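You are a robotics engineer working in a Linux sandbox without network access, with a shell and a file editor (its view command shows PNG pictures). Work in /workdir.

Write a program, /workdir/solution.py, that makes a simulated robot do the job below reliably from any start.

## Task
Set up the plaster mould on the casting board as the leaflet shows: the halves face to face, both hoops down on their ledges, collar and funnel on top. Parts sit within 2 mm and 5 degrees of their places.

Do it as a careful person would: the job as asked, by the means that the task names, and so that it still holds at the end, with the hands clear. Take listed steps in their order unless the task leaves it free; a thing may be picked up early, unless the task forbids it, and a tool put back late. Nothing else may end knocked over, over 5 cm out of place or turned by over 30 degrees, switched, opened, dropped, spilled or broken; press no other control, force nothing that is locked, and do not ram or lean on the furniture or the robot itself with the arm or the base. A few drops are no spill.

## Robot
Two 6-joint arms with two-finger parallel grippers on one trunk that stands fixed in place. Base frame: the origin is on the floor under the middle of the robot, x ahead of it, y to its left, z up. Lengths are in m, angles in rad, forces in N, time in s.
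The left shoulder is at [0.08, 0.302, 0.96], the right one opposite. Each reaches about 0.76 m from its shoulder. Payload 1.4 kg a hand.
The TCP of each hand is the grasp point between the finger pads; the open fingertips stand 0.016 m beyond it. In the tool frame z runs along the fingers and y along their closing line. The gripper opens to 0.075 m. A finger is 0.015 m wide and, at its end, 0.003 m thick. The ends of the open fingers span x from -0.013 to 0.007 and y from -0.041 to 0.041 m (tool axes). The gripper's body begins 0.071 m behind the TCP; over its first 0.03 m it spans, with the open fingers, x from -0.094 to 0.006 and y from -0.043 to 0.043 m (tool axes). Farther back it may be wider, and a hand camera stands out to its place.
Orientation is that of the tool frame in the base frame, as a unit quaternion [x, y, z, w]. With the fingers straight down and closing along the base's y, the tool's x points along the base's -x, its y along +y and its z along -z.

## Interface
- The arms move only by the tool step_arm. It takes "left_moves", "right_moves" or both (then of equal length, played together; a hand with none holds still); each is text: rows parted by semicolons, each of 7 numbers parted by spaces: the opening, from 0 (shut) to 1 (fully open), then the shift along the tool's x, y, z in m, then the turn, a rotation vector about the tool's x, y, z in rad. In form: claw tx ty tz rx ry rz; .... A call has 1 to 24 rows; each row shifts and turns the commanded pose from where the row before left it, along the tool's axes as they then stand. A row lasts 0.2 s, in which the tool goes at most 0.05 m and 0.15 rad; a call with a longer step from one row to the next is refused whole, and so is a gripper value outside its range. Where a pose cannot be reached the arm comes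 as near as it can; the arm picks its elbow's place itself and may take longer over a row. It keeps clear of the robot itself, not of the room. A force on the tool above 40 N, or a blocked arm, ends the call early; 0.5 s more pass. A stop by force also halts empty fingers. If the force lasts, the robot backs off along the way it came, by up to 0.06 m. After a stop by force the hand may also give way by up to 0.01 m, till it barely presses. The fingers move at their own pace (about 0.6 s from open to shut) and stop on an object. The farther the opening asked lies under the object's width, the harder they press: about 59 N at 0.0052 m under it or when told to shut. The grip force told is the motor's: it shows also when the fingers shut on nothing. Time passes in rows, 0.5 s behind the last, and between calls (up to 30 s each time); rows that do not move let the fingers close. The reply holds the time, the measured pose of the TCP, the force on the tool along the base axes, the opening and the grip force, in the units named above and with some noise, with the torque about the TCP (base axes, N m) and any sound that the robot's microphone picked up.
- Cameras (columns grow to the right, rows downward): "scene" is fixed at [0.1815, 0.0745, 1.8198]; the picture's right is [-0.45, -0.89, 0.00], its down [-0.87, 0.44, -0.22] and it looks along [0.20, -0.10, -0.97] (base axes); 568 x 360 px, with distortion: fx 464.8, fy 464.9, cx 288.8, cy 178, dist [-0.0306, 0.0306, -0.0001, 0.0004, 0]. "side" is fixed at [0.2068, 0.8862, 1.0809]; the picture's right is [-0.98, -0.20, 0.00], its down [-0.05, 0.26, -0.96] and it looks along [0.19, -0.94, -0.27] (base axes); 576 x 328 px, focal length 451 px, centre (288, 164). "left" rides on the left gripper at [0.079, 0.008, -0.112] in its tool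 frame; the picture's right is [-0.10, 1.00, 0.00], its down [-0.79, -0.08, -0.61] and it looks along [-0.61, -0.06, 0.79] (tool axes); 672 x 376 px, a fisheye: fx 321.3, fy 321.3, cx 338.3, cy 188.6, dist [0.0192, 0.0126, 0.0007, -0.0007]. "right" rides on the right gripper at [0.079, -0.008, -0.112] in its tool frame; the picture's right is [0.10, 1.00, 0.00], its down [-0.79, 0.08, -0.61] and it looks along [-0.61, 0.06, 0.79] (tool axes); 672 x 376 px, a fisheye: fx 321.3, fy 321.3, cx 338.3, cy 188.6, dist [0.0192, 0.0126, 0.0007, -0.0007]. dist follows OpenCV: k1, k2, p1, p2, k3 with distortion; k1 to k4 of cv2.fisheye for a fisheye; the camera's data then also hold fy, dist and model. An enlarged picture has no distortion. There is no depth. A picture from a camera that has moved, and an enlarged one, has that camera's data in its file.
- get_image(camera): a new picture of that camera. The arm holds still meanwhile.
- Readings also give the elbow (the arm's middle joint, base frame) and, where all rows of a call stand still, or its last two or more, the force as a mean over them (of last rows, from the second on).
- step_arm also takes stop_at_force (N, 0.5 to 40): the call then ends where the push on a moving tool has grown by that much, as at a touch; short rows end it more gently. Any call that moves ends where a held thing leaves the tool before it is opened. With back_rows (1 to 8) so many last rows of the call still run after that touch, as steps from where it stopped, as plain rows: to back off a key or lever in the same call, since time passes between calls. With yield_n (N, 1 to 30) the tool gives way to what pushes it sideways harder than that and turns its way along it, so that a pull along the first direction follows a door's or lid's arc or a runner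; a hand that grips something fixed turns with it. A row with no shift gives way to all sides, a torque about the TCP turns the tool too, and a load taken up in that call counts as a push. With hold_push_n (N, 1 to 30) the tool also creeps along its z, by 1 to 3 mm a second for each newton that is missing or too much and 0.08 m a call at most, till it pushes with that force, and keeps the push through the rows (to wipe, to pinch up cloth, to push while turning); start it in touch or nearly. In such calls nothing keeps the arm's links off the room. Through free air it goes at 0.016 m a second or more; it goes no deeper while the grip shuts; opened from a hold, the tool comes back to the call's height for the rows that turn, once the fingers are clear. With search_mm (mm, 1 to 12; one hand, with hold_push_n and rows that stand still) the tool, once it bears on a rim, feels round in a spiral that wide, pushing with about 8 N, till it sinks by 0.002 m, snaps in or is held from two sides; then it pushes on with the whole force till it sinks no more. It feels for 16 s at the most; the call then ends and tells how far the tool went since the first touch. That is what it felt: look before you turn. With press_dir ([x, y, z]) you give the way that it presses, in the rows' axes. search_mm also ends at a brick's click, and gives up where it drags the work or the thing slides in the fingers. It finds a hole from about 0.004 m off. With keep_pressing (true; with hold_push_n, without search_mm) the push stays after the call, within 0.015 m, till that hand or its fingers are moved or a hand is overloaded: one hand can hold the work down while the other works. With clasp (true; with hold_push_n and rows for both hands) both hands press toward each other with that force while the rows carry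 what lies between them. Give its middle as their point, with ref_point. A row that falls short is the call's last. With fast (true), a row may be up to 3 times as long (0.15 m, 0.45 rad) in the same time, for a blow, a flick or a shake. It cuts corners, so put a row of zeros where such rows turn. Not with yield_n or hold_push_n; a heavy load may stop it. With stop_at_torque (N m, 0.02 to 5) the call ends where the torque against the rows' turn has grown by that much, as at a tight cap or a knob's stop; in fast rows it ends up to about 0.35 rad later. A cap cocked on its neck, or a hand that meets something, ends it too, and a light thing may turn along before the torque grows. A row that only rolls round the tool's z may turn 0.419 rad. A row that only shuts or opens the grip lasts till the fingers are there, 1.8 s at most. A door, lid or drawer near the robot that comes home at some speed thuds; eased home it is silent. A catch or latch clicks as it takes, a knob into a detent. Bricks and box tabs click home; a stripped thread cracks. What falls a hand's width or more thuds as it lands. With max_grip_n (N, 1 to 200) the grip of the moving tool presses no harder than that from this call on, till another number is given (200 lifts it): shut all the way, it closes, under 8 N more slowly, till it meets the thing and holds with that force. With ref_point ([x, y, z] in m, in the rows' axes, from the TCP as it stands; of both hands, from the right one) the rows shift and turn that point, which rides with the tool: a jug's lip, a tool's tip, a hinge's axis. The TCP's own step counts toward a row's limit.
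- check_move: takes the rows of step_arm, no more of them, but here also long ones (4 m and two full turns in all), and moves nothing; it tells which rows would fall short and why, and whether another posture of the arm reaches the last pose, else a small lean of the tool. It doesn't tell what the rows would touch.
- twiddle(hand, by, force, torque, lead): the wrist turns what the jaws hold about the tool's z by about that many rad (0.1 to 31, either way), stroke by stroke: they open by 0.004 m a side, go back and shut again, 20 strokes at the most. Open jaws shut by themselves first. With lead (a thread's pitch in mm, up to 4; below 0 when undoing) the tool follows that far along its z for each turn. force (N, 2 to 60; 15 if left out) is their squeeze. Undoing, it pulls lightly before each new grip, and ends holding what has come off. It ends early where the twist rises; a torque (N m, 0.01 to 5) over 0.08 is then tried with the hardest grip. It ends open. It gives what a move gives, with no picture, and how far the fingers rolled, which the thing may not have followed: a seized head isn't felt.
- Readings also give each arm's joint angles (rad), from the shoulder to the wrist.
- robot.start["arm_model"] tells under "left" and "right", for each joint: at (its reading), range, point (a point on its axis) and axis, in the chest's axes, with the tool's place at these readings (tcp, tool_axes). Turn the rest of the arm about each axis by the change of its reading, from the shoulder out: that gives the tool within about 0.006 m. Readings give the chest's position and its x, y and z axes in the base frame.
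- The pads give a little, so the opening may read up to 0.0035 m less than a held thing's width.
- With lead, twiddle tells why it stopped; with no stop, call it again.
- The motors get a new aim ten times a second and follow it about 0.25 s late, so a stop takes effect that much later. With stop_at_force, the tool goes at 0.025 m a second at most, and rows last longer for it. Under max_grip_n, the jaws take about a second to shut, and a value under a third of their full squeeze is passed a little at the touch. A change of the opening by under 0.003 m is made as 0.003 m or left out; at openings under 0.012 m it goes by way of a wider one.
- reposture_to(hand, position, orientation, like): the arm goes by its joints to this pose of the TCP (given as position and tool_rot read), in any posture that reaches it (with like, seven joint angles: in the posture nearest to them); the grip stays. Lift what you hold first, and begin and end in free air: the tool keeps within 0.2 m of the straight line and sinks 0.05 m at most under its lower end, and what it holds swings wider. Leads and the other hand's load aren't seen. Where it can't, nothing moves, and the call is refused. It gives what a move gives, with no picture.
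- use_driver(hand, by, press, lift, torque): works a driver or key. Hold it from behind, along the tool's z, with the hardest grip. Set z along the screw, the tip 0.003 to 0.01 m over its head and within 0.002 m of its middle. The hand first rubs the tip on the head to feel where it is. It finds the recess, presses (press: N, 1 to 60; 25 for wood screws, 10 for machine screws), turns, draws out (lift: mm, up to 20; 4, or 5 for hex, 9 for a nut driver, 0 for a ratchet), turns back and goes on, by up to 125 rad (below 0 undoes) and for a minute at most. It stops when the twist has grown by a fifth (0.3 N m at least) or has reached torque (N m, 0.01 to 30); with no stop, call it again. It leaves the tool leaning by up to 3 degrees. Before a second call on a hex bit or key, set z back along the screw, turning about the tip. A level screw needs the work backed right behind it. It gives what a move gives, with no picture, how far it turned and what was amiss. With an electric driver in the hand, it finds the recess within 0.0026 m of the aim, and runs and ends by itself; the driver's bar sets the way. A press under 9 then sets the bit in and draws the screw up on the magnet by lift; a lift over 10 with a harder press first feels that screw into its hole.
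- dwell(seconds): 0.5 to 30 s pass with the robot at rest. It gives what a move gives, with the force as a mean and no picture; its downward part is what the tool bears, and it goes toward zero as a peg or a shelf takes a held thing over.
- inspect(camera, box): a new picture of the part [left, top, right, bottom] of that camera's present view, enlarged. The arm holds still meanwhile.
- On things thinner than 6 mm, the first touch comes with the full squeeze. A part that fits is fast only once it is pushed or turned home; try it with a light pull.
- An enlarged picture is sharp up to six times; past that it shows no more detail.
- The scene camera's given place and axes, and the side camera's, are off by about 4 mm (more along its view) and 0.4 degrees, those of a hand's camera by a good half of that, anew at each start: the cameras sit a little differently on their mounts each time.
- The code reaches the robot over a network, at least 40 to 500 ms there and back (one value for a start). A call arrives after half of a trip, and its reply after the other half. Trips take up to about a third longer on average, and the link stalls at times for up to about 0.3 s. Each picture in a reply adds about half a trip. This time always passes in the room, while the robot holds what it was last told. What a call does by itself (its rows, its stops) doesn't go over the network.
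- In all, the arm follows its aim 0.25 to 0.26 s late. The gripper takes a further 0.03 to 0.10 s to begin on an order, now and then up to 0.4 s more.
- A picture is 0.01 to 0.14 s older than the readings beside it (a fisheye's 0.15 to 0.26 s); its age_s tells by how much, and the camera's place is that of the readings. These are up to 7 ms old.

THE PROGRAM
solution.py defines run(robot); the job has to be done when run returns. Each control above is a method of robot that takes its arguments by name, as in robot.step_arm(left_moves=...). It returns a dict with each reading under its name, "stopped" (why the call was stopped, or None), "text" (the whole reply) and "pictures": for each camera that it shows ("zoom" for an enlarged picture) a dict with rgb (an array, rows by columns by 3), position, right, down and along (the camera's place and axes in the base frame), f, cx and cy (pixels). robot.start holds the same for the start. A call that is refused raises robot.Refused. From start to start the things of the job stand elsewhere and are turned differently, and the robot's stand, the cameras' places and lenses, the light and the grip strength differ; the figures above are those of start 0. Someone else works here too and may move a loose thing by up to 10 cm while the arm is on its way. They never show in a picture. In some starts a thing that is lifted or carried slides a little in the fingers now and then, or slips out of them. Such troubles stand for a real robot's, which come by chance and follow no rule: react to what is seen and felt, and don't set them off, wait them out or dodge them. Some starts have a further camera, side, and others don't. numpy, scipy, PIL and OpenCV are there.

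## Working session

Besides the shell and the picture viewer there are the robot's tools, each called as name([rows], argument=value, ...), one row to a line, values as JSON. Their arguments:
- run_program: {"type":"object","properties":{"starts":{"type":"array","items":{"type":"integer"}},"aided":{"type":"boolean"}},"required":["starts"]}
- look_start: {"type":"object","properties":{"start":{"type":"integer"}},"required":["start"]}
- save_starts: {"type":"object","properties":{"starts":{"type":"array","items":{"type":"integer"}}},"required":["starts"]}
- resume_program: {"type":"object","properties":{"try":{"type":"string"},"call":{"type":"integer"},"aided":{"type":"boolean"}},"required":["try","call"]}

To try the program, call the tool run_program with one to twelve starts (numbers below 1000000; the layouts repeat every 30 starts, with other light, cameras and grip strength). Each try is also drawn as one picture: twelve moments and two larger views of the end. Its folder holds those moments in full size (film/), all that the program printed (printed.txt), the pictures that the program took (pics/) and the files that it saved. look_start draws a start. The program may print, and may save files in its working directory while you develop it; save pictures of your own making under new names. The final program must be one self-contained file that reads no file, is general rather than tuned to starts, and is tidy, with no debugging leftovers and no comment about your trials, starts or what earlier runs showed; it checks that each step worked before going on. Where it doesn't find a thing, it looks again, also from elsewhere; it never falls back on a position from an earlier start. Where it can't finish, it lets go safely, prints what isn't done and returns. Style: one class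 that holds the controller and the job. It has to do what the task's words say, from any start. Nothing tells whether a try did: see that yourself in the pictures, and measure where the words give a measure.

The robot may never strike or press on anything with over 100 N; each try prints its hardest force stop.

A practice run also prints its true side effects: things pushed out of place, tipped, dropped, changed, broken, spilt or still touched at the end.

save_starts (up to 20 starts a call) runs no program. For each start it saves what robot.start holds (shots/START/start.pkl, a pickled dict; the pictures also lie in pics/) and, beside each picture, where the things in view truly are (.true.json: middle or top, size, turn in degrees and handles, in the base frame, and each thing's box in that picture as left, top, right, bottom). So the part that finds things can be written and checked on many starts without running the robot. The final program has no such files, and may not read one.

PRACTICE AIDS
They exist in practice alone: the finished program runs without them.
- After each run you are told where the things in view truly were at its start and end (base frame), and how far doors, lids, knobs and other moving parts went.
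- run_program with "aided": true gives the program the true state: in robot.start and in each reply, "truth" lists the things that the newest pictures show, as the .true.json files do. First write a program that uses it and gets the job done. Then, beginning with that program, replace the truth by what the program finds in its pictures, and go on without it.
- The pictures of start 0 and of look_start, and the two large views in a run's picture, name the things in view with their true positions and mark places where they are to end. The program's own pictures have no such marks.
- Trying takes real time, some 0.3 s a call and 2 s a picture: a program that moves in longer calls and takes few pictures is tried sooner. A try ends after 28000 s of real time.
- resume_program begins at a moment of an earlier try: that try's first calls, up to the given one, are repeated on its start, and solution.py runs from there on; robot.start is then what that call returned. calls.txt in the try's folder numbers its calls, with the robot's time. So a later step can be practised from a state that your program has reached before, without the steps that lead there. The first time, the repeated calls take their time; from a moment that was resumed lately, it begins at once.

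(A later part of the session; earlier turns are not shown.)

```bash
cd /workdir && wc -l src/*.py && cat ed.py && cat src/a_base.py src/f_kit.py
```

```text
   75 src/a_base.py
   13 src/b_paints.py
  116 src/c2_search.py
  304 src/c_vision.py
   59 src/d_shapes.py
  155 src/e_arm.py
  109 src/f_kit.py
  251 src/g_motion.py
  257 src/h_sight.py
  115 src/i_plan.py
  197 src/j_job.py
  162 src/z_debug.py
 1813 total
def sub(p,*pairs):
    p='/workdir/src/'+p if '/' not in p else p
    s=open(p).read()
    for a,b in pairs:
        assert a in s,(p,a)
        s=s.replace(a,b)
    open(p,'w').write(s)
def between(p,a,b,new):
    p='/workdir/src/'+p if '/' not in p else p
    s=open(p).read();i=s.index(a);j=s.index(b,i) if b else len(s)
    open(p,'w').write(s[:i]+new+s[j:])
"""Sets up the plaster mould on its casting board: foot, both halves, blue hoop, red hoop, collar, funnel."""
from itertools import product
from types import SimpleNamespace as Record

import cv2
import numpy as np
from scipy.spatial.transform import Rotation

MM = 0.001
DEG = np.pi / 180
TABLE = 0.75
UP = np.array([0.0, 0.0, 1.0])


# ---------------------------------------------------------------- poses

def turn(axis, angle):
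    """Rotation matrices about a coordinate axis (0, 1 or 2), for one angle or an array of them."""
    angle = np.asarray(angle, float)
    i, j = (axis + 1) % 3, (axis + 2) % 3
    out = np.zeros(angle.shape + (3, 3))
    out[..., axis, axis] = 1
    out[..., i, i] = out[..., j, j] = np.cos(angle)
    out[..., j, i] = np.sin(angle)
    out[..., i, j] = -np.sin(angle)
    return out


def pose(place=(0, 0, 0), axes=np.eye(3)):
    place, axes = np.asarray(place, float), np.asarray(axes, float)
    out = np.zeros(np.broadcast_shapes(place.shape[:-1], axes.shape[:-2]) + (4, 4))
    out[..., :3, :3], out[..., :3, 3], out[..., 3, 3] = axes, place, 1
    return out


def inverse(frame):
    return np.linalg.inv(frame)


def carry(frame, points):
    """Points given in a frame, expressed in that frame's parent."""
    return points @ np.swapaxes(frame[..., :3, :3], -1, -2) + frame[..., None, :3, 3]


def shifted(frame, by):
    out = frame.copy()
    out[..., :3, 3] += by
    return out


def nudged(frame, step):
    """A frame shifted by step[:3] and turned about its own origin by step[3:], both along the parent's axes."""
    return pose(frame[:3, 3] + step[:3], Rotation.from_rotvec(step[3:]).as_matrix() @ frame[:3, :3])


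def gap(start, end):
    """The step that nudges one frame onto another."""
    return np.r_[end[:3, 3] - start[:3, 3], Rotation.from_matrix(end[:3, :3] @ start[:3, :3].T).as_rotvec()]


def size(vector):
    return float(np.linalg.norm(vector))


def heading(frame):
    return float(np.arctan2(frame[1, 0], frame[0, 0]))


def tilt(frame):
    return float(np.arccos(np.clip(frame[2, 2], -1, 1)))


def levelled(frame, height):
    return pose([*frame[:2, 3], height], turn(2, heading(frame)))



# ---------------------------------------------------------------- how the parts are held and where they go

PAD_DEPTH = 8 * MM
SKEWS = np.array([-20, -14, -7, 7, 14, 20]) * DEG
ALONG = (-37, -29, -20, -10, 0, 10, 20, 29, 37)


def pinches(width, offsets, heights, yaws=(0, np.pi), skews=(0,), frame=np.eye(4), cost=0.0):
    """Grips across the y of a frame within a part, at all leans about the closing line (lengths in mm).

    taking and holding are the tool's poses in the part's frame before and after the pads have squared it up.
    """
    choices = np.meshgrid(offsets, heights, np.arange(-30, 61, 6) * DEG, yaws, skews)
    offset, height, lean, yaw, skew = (choice.ravel() for choice in choices)
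    axes = turn(2, yaw) @ turn(1, -lean) @ np.diag([-1.0, 1, -1])
    pads = np.c_[offset, np.zeros(len(offset)), height] * MM
    taking, holding = (frame @ pose(pads - PAD_DEPTH * a[:, :, 2], a) for a in (turn(2, skew) @ axes, axes))
    return Record(taking=taking, holding=holding, width=np.full(len(pads), width * MM),
                  opening=np.minimum(FULL_OPENING, (width + 22) * MM + np.abs(skew) * 0.04),
                  cost=cost + ((offset - np.median(offsets)) / 25) ** 2 + (height - min(heights)) / 12 + (skew / (4 * DEG)) ** 2)


def joined(*families):
    return Record(**{name: np.concatenate([vars(family)[name] for family in families]) for name in vars(families[0])})


def some(grips, index):
    return Record(**{name: values[index] for name, values in vars(grips).items()})


def crosswise(x):
    return pose([x * MM, 0, 0], turn(2, np.pi / 2))


def block_grips(width, offsets):
    return joined(pinches(width, offsets, (11, 14, 17)), pinches(width, offsets[::2], (15,), skews=SKEWS, cost=8))


def hoop_grips(length, width):
    ends = [pinches(2.85, (-12, 0, 12), (12, 14.5), frame=crosswise(side * (length - 2.85) / 2), cost=4) for side in (1, -1)]
    return joined(pinches(width, ALONG, (11, 13, 15)), *ends)


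def clear_of_itself(form, grips):
    """Those grips for which the hand comes down round the part and shuts on it with the pads alone."""
    part, sweep = [Record(shape=form, pose=np.eye(4))], pose(np.outer((0, 0.01, 0.025), UP)) @ grips.taking[:, None]
    opened = clearance(carry(sweep, hand_points(grips.opening)[:, None]), HAND.radii, part, 3 * MM).min(1)
    shut = clearance(carry(grips.holding, hand_points(grips.width + 5 * MM)), HAND.radii, part, 3 * MM)
    return some(grips, np.minimum(opened, shut) > 2.4 * MM)


def kind_of_part(name, paint, period, weight=0.0, entry=0, rise=0, seat=(0, 0, 0), grips=None, rest=0):
    """period: the turn after which it looks the same; weight in N; seat: its place on what bears it; entry: the height
    over its seat at which it engages; rise: the height from which it is lowered; rest: its height over the table (mm)."""
    return name, Record(paint=paint, period=period, weight=weight, entry=entry * MM, rise=rise * MM, seat=np.array(seat) * MM,
                        grips=grips and clear_of_itself(SHAPES[name], grips), rest=rest * MM)


KIT = dict([
    kind_of_part("board", "board", np.pi),
    kind_of_part("foot", "plaster", np.pi, 1.8, 6, 32, (0, 0, 20.7), block_grips(58, ALONG)),
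    kind_of_part("half", "plaster", 2 * np.pi, 2.4, 6, 40, (24, 0, 20),
                 joined(pinches(45.8, (-13, -8, -3, 2, 7), (63, 66, 69)),
                        pinches(41.9, (-16, 16), (63, 66, 69), frame=crosswise(-3.05), cost=5))),
    kind_of_part("blue", "blue", np.pi, 0.2, 34, 78, (0, 0, 17.8), hoop_grips(97, 59)),
    kind_of_part("red", "red", np.pi, 0.2, 28, 46, (0, 0, 52), hoop_grips(91, 53)),
    kind_of_part("collar", "plaster", np.pi, 1.2, 6, 30, (0, 0, 80), block_grips(46, ALONG[1:-1])),
    kind_of_part("funnel", "yellow", 15 * DEG, 0.2, 14, 32, (0, 0, 6), pinches(51.8, (0,), (42,), np.arange(24) * 15 * DEG), 7)])
STEPS = ("foot", "half", "half", "blue", "red", "collar", "funnel")
SEARCH_ORDER = ((("board",), 0.55), (("yellow",), 0.42), (("blue",), 0.55), (("red",), 0.55), (("plaster", "unknown"), 0.6))
SEEN = 0.45
WORK_MIDDLE = np.array([0.43, 0.07])
HAND_VIEW = (150, 0, 526, 376)
LOOKOUTS = [np.array([swing, 0.1, 1.75, 1.25, 1.57, 0.0]) for swing in (0.0, 0.55, 1.1)]
RELAY_COST = 10.0
MOST_MOVES, MOST_SETBACKS = 70, 14
SQUEEZE = 35.0
HOVER = 55 * MM
PICTURE_NOISE = np.array([0.15 * MM] * 3 + [0.12 * DEG] * 3)
MISS_WEIGHTS = np.array([1, 1, 0.4, 0.04, 0.04, 0.045])
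JOINT_SETS = np.array(list(product((0, 1), repeat=6)))
TABLE_LEVEL = Record(shape=shape([box("table", 100, 1500, -1500, 1500, -100, 0, edged=False)]), pose=pose(TABLE * UP))
TRUNK = Record(shape=SHAPES["trunk"], pose=np.eye(4))
ROUTE_CHOICES = sorted(product((0, 0.07, 0.1, 0.13, 0.16, 0.2, 0.24, 0.3), (0, 0.1, 0.22)), key=sum)


def among(thing, things):
    return any(thing is other for other in things)


def on_table(across, angle):
    return np.array([across, across, 0, 0, 0, angle])


def in_air(across, angle):
    return np.repeat([across, angle], 3)


def in_pads(along, angle):
    return np.array([along, 0, along, 0, angle, 0])


def between_pads(in_hand, holding):
    """A part's pose in the hand once the pads have centred it and turned its sides flat against them."""
    pads = carry(holding, PAD_DEPTH * UP[None])[0]
    squared = nudged(in_hand @ pose(pads), np.r_[np.zeros(3), np.cross(in_hand[:3, :3] @ holding[:3, 1], [0, 1, 0])])
    return shifted(squared, [0, -squared[1, 3], 0]) @ pose(-pads)
```

```bash
cd /workdir && cat src/g_motion.py src/e_arm.py
```

```text
class MouldJob:
    """Controller and job. One Kalman filter holds both arms' errors and every part's pose, in the scene camera's
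    idea of the base frame. A step that fails raises RuntimeError; the job then draws back, looks and plans anew."""

    def __init__(self, robot):
        self.robot = robot
        self.reply = robot.start
        self.things = [Record(kind=kind, shape=SHAPES[kind], slot=slice(6 * i, 6 * i + 6), pose=None, arm=None,
                              mounted=False, placed=False, relayed=False, alarms=0, count=0, support=0.0)
                       for i, kind in enumerate(("board", "holder") + STEPS)]
        self.board, self.holder = self.things[:2]
        self.table, self.easel, self.clutter, self.surveyed = None, None, [], False
        self.arms = []
        for i, hand in enumerate(SIDES):
            first, read = 6 * len(self.things) + len(ARM_MEAN) * i, self.reading(hand)
            self.arms.append(Record(hand=hand, slot=slice(first, first + len(ARM_MEAN)), model=ARM_MEAN.copy(), mount=None,
                                    read=read, aim=read, slack=np.zeros(6), drag=np.ones(6), parked=False,
                                    width=self.reply[hand + "_grip_width"], opening=FULL_OPENING, thing=None, grip=None))
        self.covariance = np.diag(np.r_[np.zeros(6 * len(self.things)), ARM_SPREAD, ARM_SPREAD] ** 2)
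        shared = np.zeros((len(self.covariance), 6))
        for arm in self.arms:
            shared[arm.slot][BASE] = lever(shoulder(arm.hand) - [*WORK_MIDDLE, TABLE]) * [7 * MM, 7 * MM, 3 * MM, 0, 0, 0.5 * DEG]
        self.covariance += shared @ shared.T

    # ------------------------------------------------------------ where the arms are

    def reading(self, hand):
        """The joint angles as read, sharpened by the reading of the tool's pose."""
        joints = np.delete(self.reply[hand + "_joint angles"], 2)
        tool = pose(self.reply[hand + "_position"], Rotation.from_quat(self.reply[hand + "_tool_rot"]).as_matrix())
        rates, miss = jacobian(hand, joints)[0] / READING_SPREAD[:, None], gap(forward(hand, joints), tool) / READING_SPREAD
        return joints + np.linalg.solve(rates.T @ rates + np.eye(6) / 0.6e-3 ** 2, rates.T @ miss)

    def error_terms(self, arm, read, slack):
        """The matrix that turns an arm's first 24 model numbers into true minus read joint angles."""
        return np.hstack([np.eye(6), np.diag(jacobian(arm.hand, read)[1]), -np.diag(slack), np.eye(6)])

    def error(self, arm, read, slack):
        return self.error_terms(arm, read, slack) @ arm.model[:BASE.start]

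    def joints(self, arm):
        return arm.read + self.error(arm, arm.read, arm.slack)

    def base(self, arm):
        return nudged(pose(shoulder(arm.hand)), arm.model[BASE]) @ pose(-shoulder(arm.hand))

    def tool(self, arm, joints=None):
        return self.base(arm) @ forward(arm.hand, self.joints(arm) if joints is None else joints)

    def joints_for(self, arm, tool):
        return backward(arm.hand, inverse(self.base(arm)) @ tool)

    def margin(self, arm, joints):
        """How far true joint angles keep the motors from the ends of their range."""
        read = joints - self.error(arm, arm.read, np.zeros(6))
        return np.minimum(np.minimum(read, joints) - LOWEST, HIGHEST - read).min(-1)

    def tool_rates(self, arm):
        """The tool's nudge for a change of the filter's state."""
        rates = np.zeros((6, len(self.covariance)))
        own = rates[:, arm.slot]
        own[:, :BASE.start] = jacobian(arm.hand, self.joints(arm))[0] @ self.error_terms(arm, arm.read, arm.slack)
        own[:, BASE] = lever(self.tool(arm)[:3, 3] - shoulder(arm.hand))
        return rates

    def doubt(self, arm):
        """The standard deviation of the tool's place relative to the board."""
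        rates = self.tool_rates(arm)[:3]
        rates[:, self.board.slot] = -np.eye(6)[:3]
        return float(np.sqrt(np.trace(rates @ self.covariance @ rates.T)))

    # ------------------------------------------------------------ moving

    def take_readings(self, reply):
        self.reply = reply
        for arm in self.arms:
            if arm.hand + "_position" not in reply:
                continue
            read = self.reading(arm.hand)
            moved, arm.read, arm.width = read - arm.read, read, reply[arm.hand + "_grip_width"]
            arm.slack = np.clip(arm.slack + moved / np.maximum(PLAY, 1.5e-3), -1, 1)
            kept, passing = np.exp(-size(moved) / 0.8), np.arange(arm.slot.start, arm.slot.stop)[PASSING]
            arm.model[PASSING] *= kept
            self.covariance[passing] *= kept
            self.covariance[:, passing] *= kept
            self.covariance[passing, passing] += (1 - kept ** 2) * ARM_SPREAD[PASSING] ** 2
            if arm.thing:
                arm.thing.pose = self.tool(arm) @ arm.thing.in_hand

    def holds(self, arm):
        """Whether the opening fits the grip."""
        return max(arm.grip.width - 4.5 * MM, 0.3 * arm.grip.width) < arm.width < arm.grip.width + 2.5 * MM

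    def play(self, arm, aims):
        """Sends commanded joint angles as rows, in as many calls as it takes."""
        rows, last = [], arm.aim
        for aim in aims:
            step = gap(forward(arm.hand, last), forward(arm.hand, aim))
            count = int(max(size(step[:3]) / 0.045, size(step[3:]) / 0.135)) + 1
            rows += list(np.linspace(last, aim, count + 1)[1:])
            last = aim
        for batch in np.array_split(rows, (len(rows) + 23) // 24):
            frames = forward(arm.hand, np.r_[[arm.aim], batch])
            steps = [gap(np.eye(4), step) for step in inverse(frames[:-1]) @ frames[1:]]
            text = "; ".join(" ".join(f"{value:.7f}" for value in (arm.opening / FULL_OPENING, *step)) for step in steps)
            try:
                self.take_readings(self.robot.step_arm(**{arm.hand + "_moves": text}, max_grip_n=SQUEEZE))
            except self.robot.Refused as refusal:
                raise RuntimeError(f"a move was refused: {refusal}") from refusal
            arm.aim, arm.parked = batch[-1], False
            if self.reply["stopped"] or np.abs(arm.aim - arm.read).max() > 0.15:
                arm.aim = arm.read
                raise RuntimeError(f"the {arm.hand} arm stopped short: {self.reply['stopped']}")
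            if arm.thing and not self.holds(arm):
                raise RuntimeError(f"the {arm.thing.kind} slipped")

    def drive(self, arm, path, free=True):
        """Follows true joint angles, one set a row, leading each joint by its friction and play in the way it turns.

        After a move through free air, what the joints still lack corrects the idea of the commanded pose.
        """
        goal, way, slack, aims = self.joints(arm), np.zeros(6), arm.slack, []
        start, weight = goal, KIT[arm.thing.kind].weight if arm.thing else 0.0
        for joints in path:
            moving = np.abs(joints - goal) > 0.5e-3
            way, goal = np.where(moving, np.sign(joints - goal), way), np.where(moving, joints, goal)
            slack = np.where(way != 0, way, slack)
            rates, torques = jacobian(arm.hand, goal)
            friction = FRICTION + FRICTION_PER_TORQUE * np.abs(torques)
            read = goal - self.error(arm, goal - arm.model[OFFSETS], slack)
            aims.append(read + friction * arm.drag * way + DROOP * weight * rates[2])
        self.play(arm, aims + aims[-1:])
        turned_back = (way * (goal - start) < 0) | (np.ptp(np.r_[[start], path], axis=0) > 0.03)
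        arm.slack = np.where(turned_back, slack, arm.slack)
        if free:
            lack = (read - arm.read) * np.abs(way)
            arm.aim = arm.aim - 0.4 * lack
            arm.drag = np.clip(arm.drag + 0.1 * np.clip(lack * way / friction, -1, 1), 0.5, 1.8)

    def glide(self, arm, goal, pace=8 * MM, free=True):
        """Takes the tool along a straight line, at so much a row."""
        start = self.tool(arm)
        step = gap(start, goal)
        count = int(max(size(step[:3]), 0.15 * size(step[3:])) / pace) + 1
        path = self.joints_for(arm, np.array([nudged(start, step * share) for share in np.arange(1, count + 1) / count]))
        if self.margin(arm, path[-1]) < min(0.0, self.margin(arm, self.joints(arm))):
            raise RuntimeError(f"the {arm.hand} arm can't reach that far")
        self.drive(arm, path, free)

    def rise(self, arm, by, pace=8 * MM):
        """Takes the tool straight up, letting it lean where the reach ends."""
        path, count = [self.joints(arm)], int(by / pace) + 1
        for _ in range(count):
            path.append(displaced(arm.hand, path[-1], by / count * UP))
        self.drive(arm, path[1:])

    def offset(self, arm, goal):
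        """The nudge that would take the held part, or else the tool, to where it belongs with the tool at a goal."""
        point = arm.thing.in_hand if arm.thing else np.eye(4)
        return gap(self.tool(arm) @ point, goal @ point)

    def miss(self, arm, goal):
        return size(self.offset(arm, goal) * MISS_WEIGHTS)

    def inch(self, arm, goal, free=True):
        """A short move toward a pose with only those joints that gain more than they scatter; False if there are none."""
        joints, point = self.joints(arm), arm.thing.pose[:3, 3] if arm.thing else self.tool(arm)[:3, 3]
        rates = MISS_WEIGHTS[:, None] * lever(point - self.tool(arm)[:3, 3]) @ jacobian(arm.hand, joints)[0]
        wanted, used = self.offset(arm, goal) * MISS_WEIGHTS, rates * JOINT_SETS[:, None]
        moves = (inverse(np.swapaxes(used, 1, 2) @ used + 2e-5 * np.eye(6)) @ (wanted @ used)[..., None])[..., 0]
        left = ((moves @ rates.T - wanted) ** 2).sum(1) + 0.5 * ((used * SCATTER) ** 2).sum((1, 2))
        move = moves[left.argmin()]
        if not move.any() or self.margin(arm, joints + move) < min(0.0, self.margin(arm, joints)):
            return False
        self.drive(arm, np.linspace(joints, joints + move, int(size(self.offset(arm, goal)[:3]) / (3 * MM)) + 2)[1:], free)
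        return True

    def settle(self, arm, goal, within, tries=3, free=True):
        """Corrects the joints until the tool rests at a pose."""
        for _ in range(tries):
            if self.miss(arm, goal) < within:
                break
            if self.miss(arm, goal) > 5 * MM:
                self.glide(arm, goal, free=free)
            elif not self.inch(arm, goal, free):
                break

    def work_jaws(self, arm, opening):
        arm.opening = opening
        self.play(arm, [arm.aim] * (6 if opening == 0 else 3))

    def spheres(self, arm):
        """Centres (tool frame) and radii that cover the hand and what it holds."""
        if not arm.thing:
            return hand_points(max(arm.opening, arm.width)), HAND.radii
        load = carry(arm.thing.in_hand, np.r_[arm.thing.shape.points[::5], arm.thing.shape.corners[::3]])
        return np.r_[hand_points(arm.width), load], np.r_[HAND.radii, np.zeros(len(load))]

    def surroundings(self, besides=None):
        """All that stands on the table."""
        return self.clutter + [self.easel] * bool(self.easel) + [thing for thing in self.standing() if thing is not besides]

    def obstacles(self, arm):
        """All that this arm's hand must keep off, the table apart."""
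        return self.surroundings() + [TRUNK, Record(shape=SHAPES["hand"], pose=self.tool(self.arms[arm is self.arms[0]]))]

    def standing(self):
        return [thing for thing in self.things if thing.pose is not None and not thing.arm]

    def route(self, arm, goal, floor=0.0):
        """The lowest way through the air, not under a floor, to some joint angles that keeps clear of everything."""
        start, (centres, radii) = self.joints(arm), self.spheres(arm)
        bodies, wanted = self.obstacles(arm) + [TABLE_LEVEL], min(14 * MM + 1.5 * self.doubt(arm), 50 * MM)
        best, best_lack = None, np.inf
        for level, back in ROUTE_CHOICES:
            def raised(joints, inward=0.0):
                place = forward(arm.hand, joints)[:3, 3]
                toward = (shoulder(arm.hand) - place) * [1, 1, 0]
                by = max(TABLE + max(level, floor) - place[2], 0) * UP + toward * min(inward / size(toward), 1 - 0.22 / size(toward))
                return displaced(arm.hand, joints, by) if by[2] or inward else joints
            ends = raised(start), raised(goal)
            corners = [start, ends[0], raised((ends[0] + ends[1]) / 2, back), ends[1], goal]
            path = [start]
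            for a, b in zip(corners, corners[1:]):
                step = gap(forward(arm.hand, a), forward(arm.hand, b))
                count = np.ceil(max(size(step[:3]) / 0.012, np.abs(b - a).max() / 0.04, size(step[3:]) / 0.055))
                path += list(np.linspace(a, b, int(count) + 1)[1:])
            tools = self.tool(arm, np.array(path))
            gaps = clearance(carry(tools, centres), radii, bodies)
            away = [np.linalg.norm(tools[:, :3, 3] - tools[end, :3, 3], axis=1) for end in (0, -1)]
            allowed = np.minimum(wanted, np.minimum(gaps[0] + 0.15 * away[0], gaps[-1] + 0.15 * away[1]) - 2 * MM)
            lack = (allowed - gaps).max()
            if lack < best_lack and gaps.min() > min(gaps[0], gaps[-1], 5 * MM) - 2 * MM:
                best, best_lack = np.array(path), lack
            if best_lack <= 0:
                break
        if best is None:
            raise RuntimeError(f"no free way for the {arm.hand} arm")
        return best

    def travel(self, arm, goal):
        """Goes to some joint angles; high over the table while it isn't known where everything stands."""
        floor = 0.0 if self.surveyed and not self.lost() else 0.2
        self.drive(arm, self.route(arm, goal, floor)[::-2][::-1])

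    def park(self, arm):
        if not arm.parked:
            self.travel(arm, PARKED)
            arm.parked = True


# ---------------------------------------------------------------- the arms

SIDES = {"left": 1.0, "right": -1.0}
UPPER_ARM, FOREARM, WRIST, TCP = 0.264, (0.245, 0.0, 0.06), 0.074, (-0.044, 0.0, -0.1663)
JOINT_AXES = (2, 1, 1, 1, 0, 2)
LOWEST = np.array([-2.583, -1.536, 0.48, -1.536, 0.035, -2.059])
HIGHEST = np.array([3.019, 2.059, 3.054, 1.536, 3.107, 2.059])
PARKED = np.array([-0.9, 0.0, 1.45, 1.45, 1.57, 0.0])
LINK_WEIGHTS = ((1, 14.4, (0, 0, 0.132)), (2, 9.6, (0.12, 0, 0.05)), (3, 4.6, (0.01, 0, -0.055)), (5, 9.8, (-0.01, 0, -0.05)))
FRICTION, FRICTION_PER_TORQUE = np.array([3.3, 4.0, 1.5, 7.0, 5.0, 5.3]) * 1e-3, np.array([0, 1.1, 1.5, 0, 0, 0]) * 1e-3
SCATTER = np.array([1.0, 3.5, 5.0, 3.5, 2.5, 2.0]) * 1e-3
DROOP = np.array([0, 8, 8, 0, 0, 0]) * 1e-3
READING_SPREAD = np.array([0.12 * MM] * 3 + [0.6e-3] * 3)
PLAY = np.array([3.0, 0.7, 0.5, 0.5, 0.6, 0.6]) * 1e-3
FULL_OPENING = 75 * MM

# What the pictures teach about an arm, six numbers each: joint offsets, sag per torque, play, a passing joint error,
# a nudge of the arm's base and one of the camera on its mount.
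OFFSETS, SAG, BACKLASH, PASSING, BASE, MOUNT = (slice(6 * i, 6 * i + 6) for i in range(6))
ARM_MEAN = np.r_[np.zeros(6), np.array([0, 1, 2, 6, 3, 0]) * 1e-3, PLAY, np.zeros(18)]
ARM_SPREAD = np.r_[np.array([1, 1.3, 1.3, 2.5, 2.5, 2.5]) * DEG, np.array([0, 1.5, 3, 5, 4, 0]) * 1e-3, 0.4 * PLAY,
                   np.array([1.5, 1.5, 1.5, 2, 2, 2]) * 1e-3, [2.5 * MM] * 3, [0.4 * DEG] * 3, [2.5 * MM] * 3, [0.25 * DEG] * 3]


def joint_signs(hand):
    return np.array([-SIDES[hand], 1, 1, 1, SIDES[hand], SIDES[hand]])


def shoulder(hand):
    return np.array([0.06, 0.3 * SIDES[hand], 0.96])


def links(hand, joints):
    """The frames of an arm's six links and of its tool, for one set of joint angles or an array of them."""
    angles = (np.asarray(joints) - np.array([0, 0, 1, 1, 1, 0]) * np.pi / 2) * joint_signs(hand)
    places = (shoulder(hand), (0.02, 0, 0), (0, 0, UPPER_ARM), FOREARM, (0, 0, -WRIST), (0, 0, 0))
    frames = [np.eye(4)]
    for i, (place, axis) in enumerate(zip(places, JOINT_AXES)):
        frames.append(frames[-1] @ pose(place, turn(axis, angles[..., i])))
    return frames[1:] + [frames[-1] @ pose(TCP, np.diag([-1.0, 1, -1]))]


def forward(hand, joints):
    return links(hand, joints)[-1]


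def backward(hand, tool):
    """The joint angles for tool poses; where one is out of reach the elbow comes out straight."""
    x, z = -tool[..., :3, 0], tool[..., :3, 2]
    wrist = tool[..., :3, 3] - TCP[0] * x + TCP[2] * z - shoulder(hand)
    swing = np.arctan2(wrist[..., 1], wrist[..., 0])
    x, z, wrist = (np.einsum("...ji,...j->i...", turn(2, swing), v) for v in (x, z, wrist))
    aside, pitch = np.arcsin(np.clip(z[1], -1, 1)), np.arctan2(-z[0], -z[2])
    out, up = wrist[0] - 0.02 + WRIST * np.sin(pitch), wrist[2] + WRIST * np.cos(pitch)
    forearm = size(FOREARM)
    bend = np.arccos(np.clip((out ** 2 + up ** 2 - UPPER_ARM ** 2 - forearm ** 2) / (2 * UPPER_ARM * forearm), -1, 1))
    lift = np.arctan2(out, up) - np.arctan2(forearm * np.sin(bend), UPPER_ARM + forearm * np.cos(bend))
    elbow = bend + np.arctan2(FOREARM[2], FOREARM[0])
    ahead, above = np.cos(pitch) * x[0] - np.sin(pitch) * x[2], np.sin(pitch) * x[0] + np.cos(pitch) * x[2]
    roll = np.arctan2(np.cos(aside) * x[1] + np.sin(aside) * above, ahead)
    angles = np.stack([swing, lift, elbow, pitch + np.pi - lift - elbow, aside, roll], -1)
    return angles * joint_signs(hand) + np.array([0, 0, 0, 0, np.pi / 2, 0])


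def jacobian(hand, joints):
    """The nudge of the tool for each joint's turn, and the torque of gravity on each joint."""
    frames = links(hand, joints)
    axes = np.array([f[:3, axis] for f, axis in zip(frames, JOINT_AXES)]) * joint_signs(hand)[:, None]
    origins = np.array([f[:3, 3] for f in frames[:6]])
    torques = sum(-weight * np.cross(axes, carry(frames[link], np.array([centre])) - origins)[:, 2] * (np.arange(6) <= link)
                  for link, weight, centre in LINK_WEIGHTS)
    return np.r_[np.cross(axes, frames[6][:3, 3] - origins).T, axes.T], torques


def displaced(hand, joints, by):
    """Joint angles that shift the tool by about that much, giving up its orientation first where the reach ends."""
    goal, weights = shifted(forward(hand, joints), by), np.array([1, 1, 1, 0.08, 0.08, 0.08])
    for _ in range(8):
        rates, miss = jacobian(hand, joints)[0] * weights[:, None], gap(forward(hand, joints), goal) * weights
        stiffness = np.where(np.minimum(joints - LOWEST, HIGHEST - joints) < 0.061, 0.1, 3e-4)
        step = np.linalg.solve(rates.T @ rates + np.diag(stiffness), rates.T @ miss)
        joints = np.clip(joints + np.clip(step, -0.3, 0.3), LOWEST + 0.06, HIGHEST - 0.06)
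    return joints


def lever(offset):
    """How a nudge of a body shows at a point that lies this far from its origin."""
    out = np.eye(6)
    out[:3, 3:] = np.cross(offset, np.eye(3))
    return out


def in_parent(frame):
    """Turns nudges along a frame's axes into nudges along its parent's."""
    return np.kron(np.eye(2), frame[:3, :3])


# ---------------------------------------------------------------- the hand (mm, tool frame)

# Sections of a finger from its tip back: z, the span along x, thickness.
FINGER = ((15.3, -6.3, 5.2, 3), (5, -12.8, 6.2, 4.8), (-10, -23.3, 6.2, 7.3), (-42, -46.8, 6.2, 19.5), (-62, -94, 6.2, 25))


def hand_shape(width, traced):
    """The hand as its camera sees it: either with edges to be traced, or a little larger, as a mask."""
    paint, grow = ("finger", 0) if traced else ("unknown", 1)
    solids = [box("unknown", -96, 10, -70, 70, -105, -61, edged=False)]
    for side in (1, -1):
        rings = [ring(x0 - grow, x1 + grow, *sorted(side * (width / MM / 2 + y) for y in (-grow / 2, thick + grow)), z + grow)
                 for z, x0, x1, thick in FINGER]
        solids += [solid(paint, *rings[i:i + 2], edged=traced and i < 3) for i in range(4)]
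    form = shape(solids)
    front = form.points[:, 2] > -38 * MM
    form.points, form.tangents = form.points[front], form.tangents[front]
    return form


def hand_spheres():
    """Spheres that cover the shut hand, and the side to which each moves as it opens."""
    depths, *profile = np.array(((16, -7.5, 7.5, 3),) + FINGER[1:])[::-1].T
    spheres = []
    for z in (16, 11, 6, 1, -5, -12, -20, -30, -42, -52, -62):
        x0, x1, thick = (np.interp(z, depths, values) for values in profile)
        for x in np.linspace(x0, max(x1, 7.5), int((x1 - x0) / (5 if z > -10 else 11)) + 2):
            spheres += [(x, side * y, z, 0, side) for side in (1, -1) for y in (0, thick)]
    spheres += [(x, y, -80, 11, 0) for x in np.linspace(-86, -2, 7) for y in np.linspace(-42, 42, 7)]
    spheres += [(-44, 0, -120, 32, 0), (-85, 0, -110, 20, 0), (-44, 0, -240, 50, 0), (88, 0, -124, 23, 0)]
    spheres += [(x, 0, -124, 9, 0) for x in (0, 18, 36, 54)]
    spheres += [(*point, 35, 0) for point in circle(-44, 0, 55, -170, 8)]
    spheres = np.array(spheres, float)
    return Record(centres=spheres[:, :3] * MM, radii=spheres[:, 3] * MM, sides=spheres[:, 4])


HAND = hand_spheres()


def hand_points(width):
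    return HAND.centres + np.multiply.outer(width, np.outer(HAND.sides, [0, 0.5, 0]))


def clearance(points, radii, bodies, enough=40 * MM):
    """For each set of spheres, the least gap to any of the bodies, up to a gap that is enough."""
    flat = points.reshape(-1, 3)
    radii = np.broadcast_to(radii, points.shape[:-1]).ravel()
    gaps = np.full(len(flat), float(enough))
    lows, highs = (np.ascontiguousarray(flat.T + sign * (radii + enough)) for sign in (-1, 1))
    for body in bodies:
        corners = carry(body.pose, body.shape.corners)
        near = np.flatnonzero(((lows < corners.max(0)[:, None]) & (highs > corners.min(0)[:, None])).all(0))
        local = (flat[near] - body.pose[:3, 3]) @ body.pose[:3, :3]
        faces = np.min([(part.normals @ local.T - part.offsets[:, None]).max(0) for part in body.shape.solids], axis=0)
        gaps[near] = np.minimum(gaps[near], faces - radii[near])
    return gaps.reshape(points.shape[:-1]).min(-1)
```

```bash
cd /workdir && cat src/i_plan.py src/j_job.py
```

```text
    # ------------------------------------------------------------ planning

    def placed(self, kind):
        return [thing.pose for thing in self.things if thing.placed and thing.kind == kind]

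    def seats(self, kind):
        """The free poses in which a part may sit on what is set up so far, drawn halfway to the board's middle."""
        if kind == "foot":
            support = self.board.pose
        elif kind in ("half", "funnel"):
            support, = self.placed("foot" if kind == "half" else "collar")
        else:
            first, second = self.placed("half")
            support = nudged(first, gap(first, second @ pose(axes=turn(2, np.pi))) / 2)
        support = shifted(support, (self.board.pose - support)[:3, 3] * [0.5, 0.5, 0])
        count = 24 if kind == "funnel" else 2
        seats = support @ pose(axes=turn(2, np.arange(count) * 2 * np.pi / count)) @ pose(KIT[kind].seat)
        return np.array([seat for seat in seats if all(size(gap(seat, taken)[:3]) > 20 * MM for taken in self.placed(kind))])

    def reach_costs(self, arm, tools, rise):
        """How awkward it is to hold the tool at these poses and above them; infinite where it can't be done."""
        low, high = (self.joints_for(arm, shifted(tools, height * UP)) for height in (0, rise))
        margin = np.minimum(self.margin(arm, low), self.margin(arm, high)) - min(2 * self.doubt(arm), 0.03)
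        lean, stretch = np.arcsin(-tools[..., 2, 0]), 1 / np.maximum(np.sin(low[..., 2] - 0.24), 0.1) ** 2 - 1
        costs = (0.07 / np.maximum(margin, 0.03)) ** 2 + ((lean - 10 * DEG) / (30 * DEG)) ** 2 + 0.3 * stretch
        return np.where(margin > (0.0 if arm.thing else 0.03), costs, np.inf)

    def with_crowding(self, costs, arm, thing, tools, grips, rise, beside=(), most=400):
        """Adds to the lowest costs (a column a grip) that of the crowding round the hand on its way down to these poses."""
        chosen = np.unravel_index(np.argsort(costs, axis=None)[:min(np.isfinite(costs).sum(), most)], costs.shape)
        out, grips, bodies = np.full(costs.shape, np.inf), some(grips, chosen[-1]), self.surroundings(thing) + [TRUNK]
        if len(chosen[0]):
            sweep = pose(np.outer(np.linspace(0, rise, 4), UP)) @ tools[chosen][:, None]
            opened, shut = (carry(sweep, hand_points(width)[:, None]) for width in (grips.opening, grips.width))
            near = [body for body in bodies if among(body, self.stack() + [self.holder])] + list(beside) + [TABLE_LEVEL]
            tight = np.minimum(*(clearance(points, HAND.radii, near, 5 * MM).min(1) for points in (opened, shut)))
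            loose = clearance(opened, HAND.radii, [body for body in bodies if not among(body, near)], 25 * MM).min(1)
            crowding = (8 * MM / np.maximum(loose, 2 * MM)) ** 2 + (1.5 * MM / np.maximum(tight, MM)) ** 2
            slack = 1.5 * MM * bool(arm.thing)
            out[chosen] = np.where((tight > 1.5 * MM - slack) & (loose > 3 * MM - slack), costs[chosen] + crowding, np.inf)
        return out

    def hold_costs(self, arm, thing, tools, grips, rise, extra, **options):
        return self.with_crowding(extra + self.reach_costs(arm, tools, rise), arm, thing, tools, grips, rise, **options)

    def seat_costs(self, arm, thing, grips, extra):
        """For each seat of a part and each grip, the cost of setting it there; a first half must leave room for the second."""
        kit, seats = KIT[thing.kind], self.seats(thing.kind)
        costs = self.hold_costs(arm, thing, seats[:, None] @ grips.holding, grips, kit.rise, extra)
        for i, seat in enumerate(seats if thing.kind == "half" and len(seats) == 2 else ()):
            first, tools = [Record(shape=thing.shape, pose=seat)], seats[1 - i] @ kit.grips.holding
            costs[i] += min([30] + [self.hold_costs(a, thing, tools, kit.grips, kit.rise, kit.grips.cost, beside=first, most=100).min()
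                                    for a in self.arms])
        return costs

    def free_spots(self, thing):
        """Poses on the table with room all round for a part."""
        places = np.mgrid[0.2:0.6:0.025, -0.45:0.55:0.025, TABLE:TABLE + 1].reshape(3, -1).T
        on_top = clearance((places[:, None] + circle(0, 0, 0.06, -0.01, 8))[..., None, :], 0, [self.table]).max(1) < 0
        yaws = np.arange(0, KIT[thing.kind].period - DEG, 15 * DEG)
        spots = pose(places[on_top, None], turn(2, yaws)).reshape(-1, 4, 4)
        outline = thing.shape.points[thing.shape.points[:, 2] < 22 * MM][::12]
        return spots[clearance(carry(spots, outline), 0, self.surroundings(thing)) > 22 * MM]

    def plan_relay(self, thing, takes, onward=True):
        """A place on the table to leave a part, if so wanted such that it can be taken from there to its seat.

        takes lists the ways to get it there: an arm, grips and what each grip has cost so far.
        """
        grips, spots = KIT[thing.kind].grips, self.free_spots(thing)
        stages = [[(arm, held, held.holding, costs) for arm, held, costs in takes]]
        if onward:
            stages.append([(arm, grips, grips.taking, self.seat_costs(arm, thing, grips, grips.cost).min(0)) for arm in self.arms])

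        def rough(arm, _, frames, costs):
            usable = np.argsort(costs)[:np.isfinite(costs).sum()]
            usable = usable[::len(usable) // 40 + 1]
            return (self.reach_costs(arm, spots[:, None] @ frames[usable], HOVER) + costs[usable]).min(1, initial=np.inf)

        def exact(spot, ways):
            options = [(arm, held, self.hold_costs(arm, thing, spot @ frames, held, HOVER, costs, most=100)) for arm, held, frames, costs in ways]
            arm, held, costs = min(options, key=lambda option: option[2].min())
            return Record(arm=arm, thing=thing, grip=some(held, costs.argmin()), cost=costs.min(), spot=spot)

        way = 4 * np.linalg.norm(spots[:, :3, 3] - thing.pose[:3, 3], axis=1)
        totals = way + sum(np.min([rough(*option) for option in ways], axis=0) for ways in stages)
        plans = []
        for i in np.argsort(totals)[:min(np.isfinite(totals).sum(), 300):3]:
            legs = [exact(spots[i], ways) for ways in stages]
            legs[0].cost = RELAY_COST + way[i] + sum(leg.cost for leg in legs)
            plans += legs[:int(np.isfinite(legs[0].cost))]
            if len(plans) == 5:
                break
        return min(plans, key=lambda plan: plan.cost, default=None)

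    def plan_pick(self, kind):
        """Which part of a kind to take, with which arm and how: straight to its seat if possible, else by way of the table."""
        grips, plans = KIT[kind].grips, []
        things = [t for t in self.things if t.kind == kind and not t.placed and t.pose is not None]
        if not things or self.board.pose is None:
            raise RuntimeError(f"the {kind if not things else 'board'} can't be found")
        things = [t for t in things if t.mounted] or things
        for thing, arm in product(things, self.arms):
            tools = thing.pose @ grips.taking
            costs = self.seat_costs(arm, thing, grips, grips.cost + self.reach_costs(arm, tools, HOVER)).min(0)
            costs = self.with_crowding(costs, arm, thing, tools, grips, HOVER)
            plans.append(Record(arm=arm, thing=thing, grip=some(grips, costs.argmin()), cost=costs.min(), spot=None))
        for thing in things if kind != "funnel" and min(plan.cost for plan in plans) > 1.5 * RELAY_COST else ():
            takes = [(arm, grips, self.hold_costs(arm, thing, thing.pose @ grips.taking, grips, HOVER, grips.cost)) for arm in self.arms]
            plans += filter(None, [self.plan_relay(thing, takes)])
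        best = min(plans, key=lambda plan: plan.cost)
        if not np.isfinite(best.cost):
            raise RuntimeError(f"no arm can bring the {kind} to its seat")
        return best

    # ------------------------------------------------------------ the job

    def approach(self, arm, target, subject):
        """Goes to a pose that depends on what is seen, by way of a look from higher up while the arm is little known."""
        centres, radii = self.spheres(arm)
        for _ in range(3):
            goal = hover = self.joints_for(arm, target())
            needed, bodies = min(2.5 * self.doubt(arm), 60 * MM), self.obstacles(arm)
            for height in (0.03, 0.06, 0.09, 0.12):
                if needed < 8 * MM or clearance(carry(self.tool(arm, hover), centres), radii, bodies, 0.1) > needed:
                    break
                hover = displaced(arm.hand, goal, height * UP)
            if self.margin(arm, goal) < 0:
                raise RuntimeError(f"the {arm.hand} arm can't reach the {subject.kind}")
            self.travel(arm, hover)
            self.sight(arm, subject)
            if hover is goal:
                break

    def lower(self, arm, above, start, end, free=True):
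        """Goes down in short steps, each aimed anew; False if something holds the tool up."""
        for height in np.linspace(start, end, int((start - end) / (7 * MM)) + 2)[1:]:
            self.glide(arm, above(height), 3.5 * MM, free)
            if not free and self.offset(arm, above(height))[2] < -6 * MM:
                return False
        return True

    def pick(self, arm, thing, grip):
        self.park(self.arms[arm is self.arms[0]])
        arm.opening, arm.grip = grip.opening, grip
        lift = max(KIT[thing.kind].rise * thing.mounted, 32 * MM + KIT[thing.kind].rest)

        def above(height):
            return shifted(thing.pose @ grip.taking, height * UP)

        self.approach(arm, lambda: above(HOVER), thing)
        self.settle(arm, above(HOVER), 5 * MM, 1)
        self.glide(arm, above(24 * MM))
        self.sight(arm, thing)
        self.settle(arm, above(24 * MM), 2.5 * MM, 2)
        self.lower(arm, above, 24 * MM, MM / 2)
        self.sight(arm, thing)
        self.settle(arm, above(MM / 2), 1.2 * MM, free=False)
        if self.miss(arm, above(0)) > 4 * MM:
            raise RuntimeError(f"the fingers didn't get down round the {thing.kind}")
        self.work_jaws(arm, 0.0)
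        if not self.holds(arm):
            self.lose(thing)
            raise RuntimeError(f"the fingers didn't close on the {thing.kind}")
        thing.arm, thing.mounted, arm.thing = arm, False, thing
        in_hand = between_pads(inverse(self.tool(arm)) @ thing.pose, grip.holding)
        self.put(thing, self.tool(arm) @ in_hand, in_pads(MM, DEG) + in_air(0.5 * MM, 0.8 * DEG))
        self.rise(arm, lift, 6 * MM)
        self.look(arm)

    def let_go(self, arm, rise):
        """Opens the fingers and draws the hand up, clear of the part."""
        thing = arm.thing
        thing.arm = arm.thing = None
        self.put(thing, thing.pose, in_air(1.5 * MM, 1.5 * DEG))
        self.work_jaws(arm, arm.grip.opening)
        self.rise(arm, rise)

    def set_down(self, arm, spot):
        thing = arm.thing

        def above(height):
            return shifted(spot, height * UP) @ inverse(thing.in_hand)

        self.travel(arm, self.joints_for(arm, above(28 * MM)))
        self.look(arm)
        self.lower(arm, above, 28 * MM, 4 * MM)
        self.glide(arm, above(-3 * MM), 2.5 * MM, free=False)
        self.let_go(arm, HOVER)
        thing.relayed = False
        self.put(thing, levelled(thing.pose, TABLE), on_table(2 * MM, 2 * DEG))
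        self.sight(arm, thing)

    def check_seat(self, arm, thing):
        """Looks whether a part that was let go over the stack has gone home."""
        def nearest_seat():
            return min(self.seats(thing.kind), key=lambda seat: size(gap(seat, thing.pose) * MISS_WEIGHTS))

        released = thing.pose
        self.put(thing, nearest_seat(), in_air(MM, DEG))
        self.loosen(self.stack(), on_table(0.7 * MM, 0.5 * DEG))
        view = self.look(arm)
        spread = in_air(1.2 * MM, 1.2 * DEG)
        self.put(thing, self.likeliest(view, arm, thing, [nearest_seat(), released], spread)[0], spread)
        self.measure(view, arm, [thing])
        if thing.support < SEEN:
            self.lose(thing)
            raise RuntimeError(f"the {thing.kind} doesn't show on the mould")
        seat = nearest_seat()
        off = gap(np.eye(4), inverse(seat) @ thing.pose)
        if size(off[:2]) > min(1.4 + 0.3 * thing.alarms, 2) * MM or abs(off[2]) > 1.8 * MM or size(off[3:5]) > 3 * DEG:
            thing.alarms += 1
            raise RuntimeError(f"the {thing.kind} didn't go home")
        self.put(thing, levelled(thing.pose, seat[2, 3]), on_table(0.3 * MM, 0.3 * DEG))
        thing.placed = True

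    def place(self, arm, index):
        """Lines the held part up over a seat, lowers it home and lets go; a second half comes in from the side."""
        thing, kit = arm.thing, KIT[arm.thing.kind]
        slant, ready = 0.25 * bool(self.placed(thing.kind)), kit.entry + 4 * MM

        def above(height):
            return self.seats(thing.kind)[index] @ pose([slant * height, 0, height]) @ inverse(thing.in_hand)

        def line_up(height, within, looks):
            for _ in range(looks):
                self.sight(arm, self.board)
                if self.miss(arm, above(height)) < within:
                    break
                self.settle(arm, above(height), 0.7 * within)

        self.approach(arm, lambda: above(kit.rise), self.board)
        self.settle(arm, above(kit.rise), 2 * MM, 2)
        self.lower(arm, above, kit.rise, ready)
        line_up(ready, MM, 3)
        down = self.lower(arm, above, ready, 1.5 * MM, False)
        self.loosen(self.stack(), on_table(0.7 * MM, 0.5 * DEG))
        if down:
            line_up(1.5 * MM, 0.8 * MM, 2)
        off = self.offset(arm, above(0))
        if size(off[:2]) > 2.5 * MM or off[2] < -4.5 * MM or size(off[3:5]) > 4 * DEG:
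            raise RuntimeError(f"the {thing.kind} caught on its way down")
        thing.mounted = True
        self.let_go(arm, max(kit.rise, 35 * MM))
        self.check_seat(arm, thing)

    def deliver(self, arm, due):
        """Takes the held part to its seat, or else to a place on the table from which it can be taken anew."""
        thing = arm.thing
        grip = some(Record(**{**vars(arm.grip), "holding": inverse(thing.in_hand)}), None)
        wanted = thing.kind == due and self.board.pose is not None
        costs = self.seat_costs(arm, thing, grip, 0.0)[:, 0] if wanted else np.array([np.inf])
        if np.isfinite(costs.min()) and not thing.relayed:
            return self.place(arm, int(costs.argmin()))
        takes = [(arm, grip, np.zeros(1))]
        plan = wanted and self.plan_relay(thing, takes) or self.plan_relay(thing, takes, onward=False)
        if not plan:
            raise RuntimeError(f"there is no room to set the {thing.kind} down")
        self.set_down(arm, plan.spot)

    def undone(self):
        return [kind for i, kind in enumerate(STEPS) if len(self.placed(kind)) <= STEPS[:i].count(kind)]

    def advance(self):
        """Does the next thing that is due."""
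        if not self.surveyed or self.lost():
            self.survey()
        for arm in self.arms:
            if arm.thing:
                return self.deliver(arm, self.undone()[0])
        plan = self.plan_pick(self.undone()[0])
        plan.thing.relayed = plan.spot is not None
        self.pick(plan.arm, plan.thing, plan.grip)

    def draw_back(self):
        """Frees each hand from wherever a step broke off."""
        for arm in self.arms:
            thing = arm.thing
            if thing and not self.holds(arm):
                thing.arm = arm.thing = None
                self.lose(thing)
            if arm.grip and not arm.parked:
                if not arm.thing:
                    self.work_jaws(arm, arm.grip.opening)
                self.rise(arm, np.clip(TABLE + 0.2 - self.tool(arm)[2, 3], 5 * MM, 60 * MM))

    def attempt(self, step, *arguments):
        try:
            step(*arguments)
        except RuntimeError as trouble:
            print(f"Trouble: {trouble}.")
            return False
        return True

    def run(self):
        setbacks = 0
        for _ in range(MOST_MOVES):
            if not self.undone() or setbacks > MOST_SETBACKS:
                break
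            if not self.attempt(self.advance):
                setbacks += 1
                self.attempt(self.draw_back)
        for arm in self.arms:
            if arm.thing and not self.attempt(self.deliver, arm, None):
                self.attempt(self.draw_back)
            self.attempt(self.park, arm)
        print("Not set up: " + ", ".join(self.undone()) + "." if self.undone() else "The mould is set up.")


def run(robot):
    MouldJob(robot).run()
```

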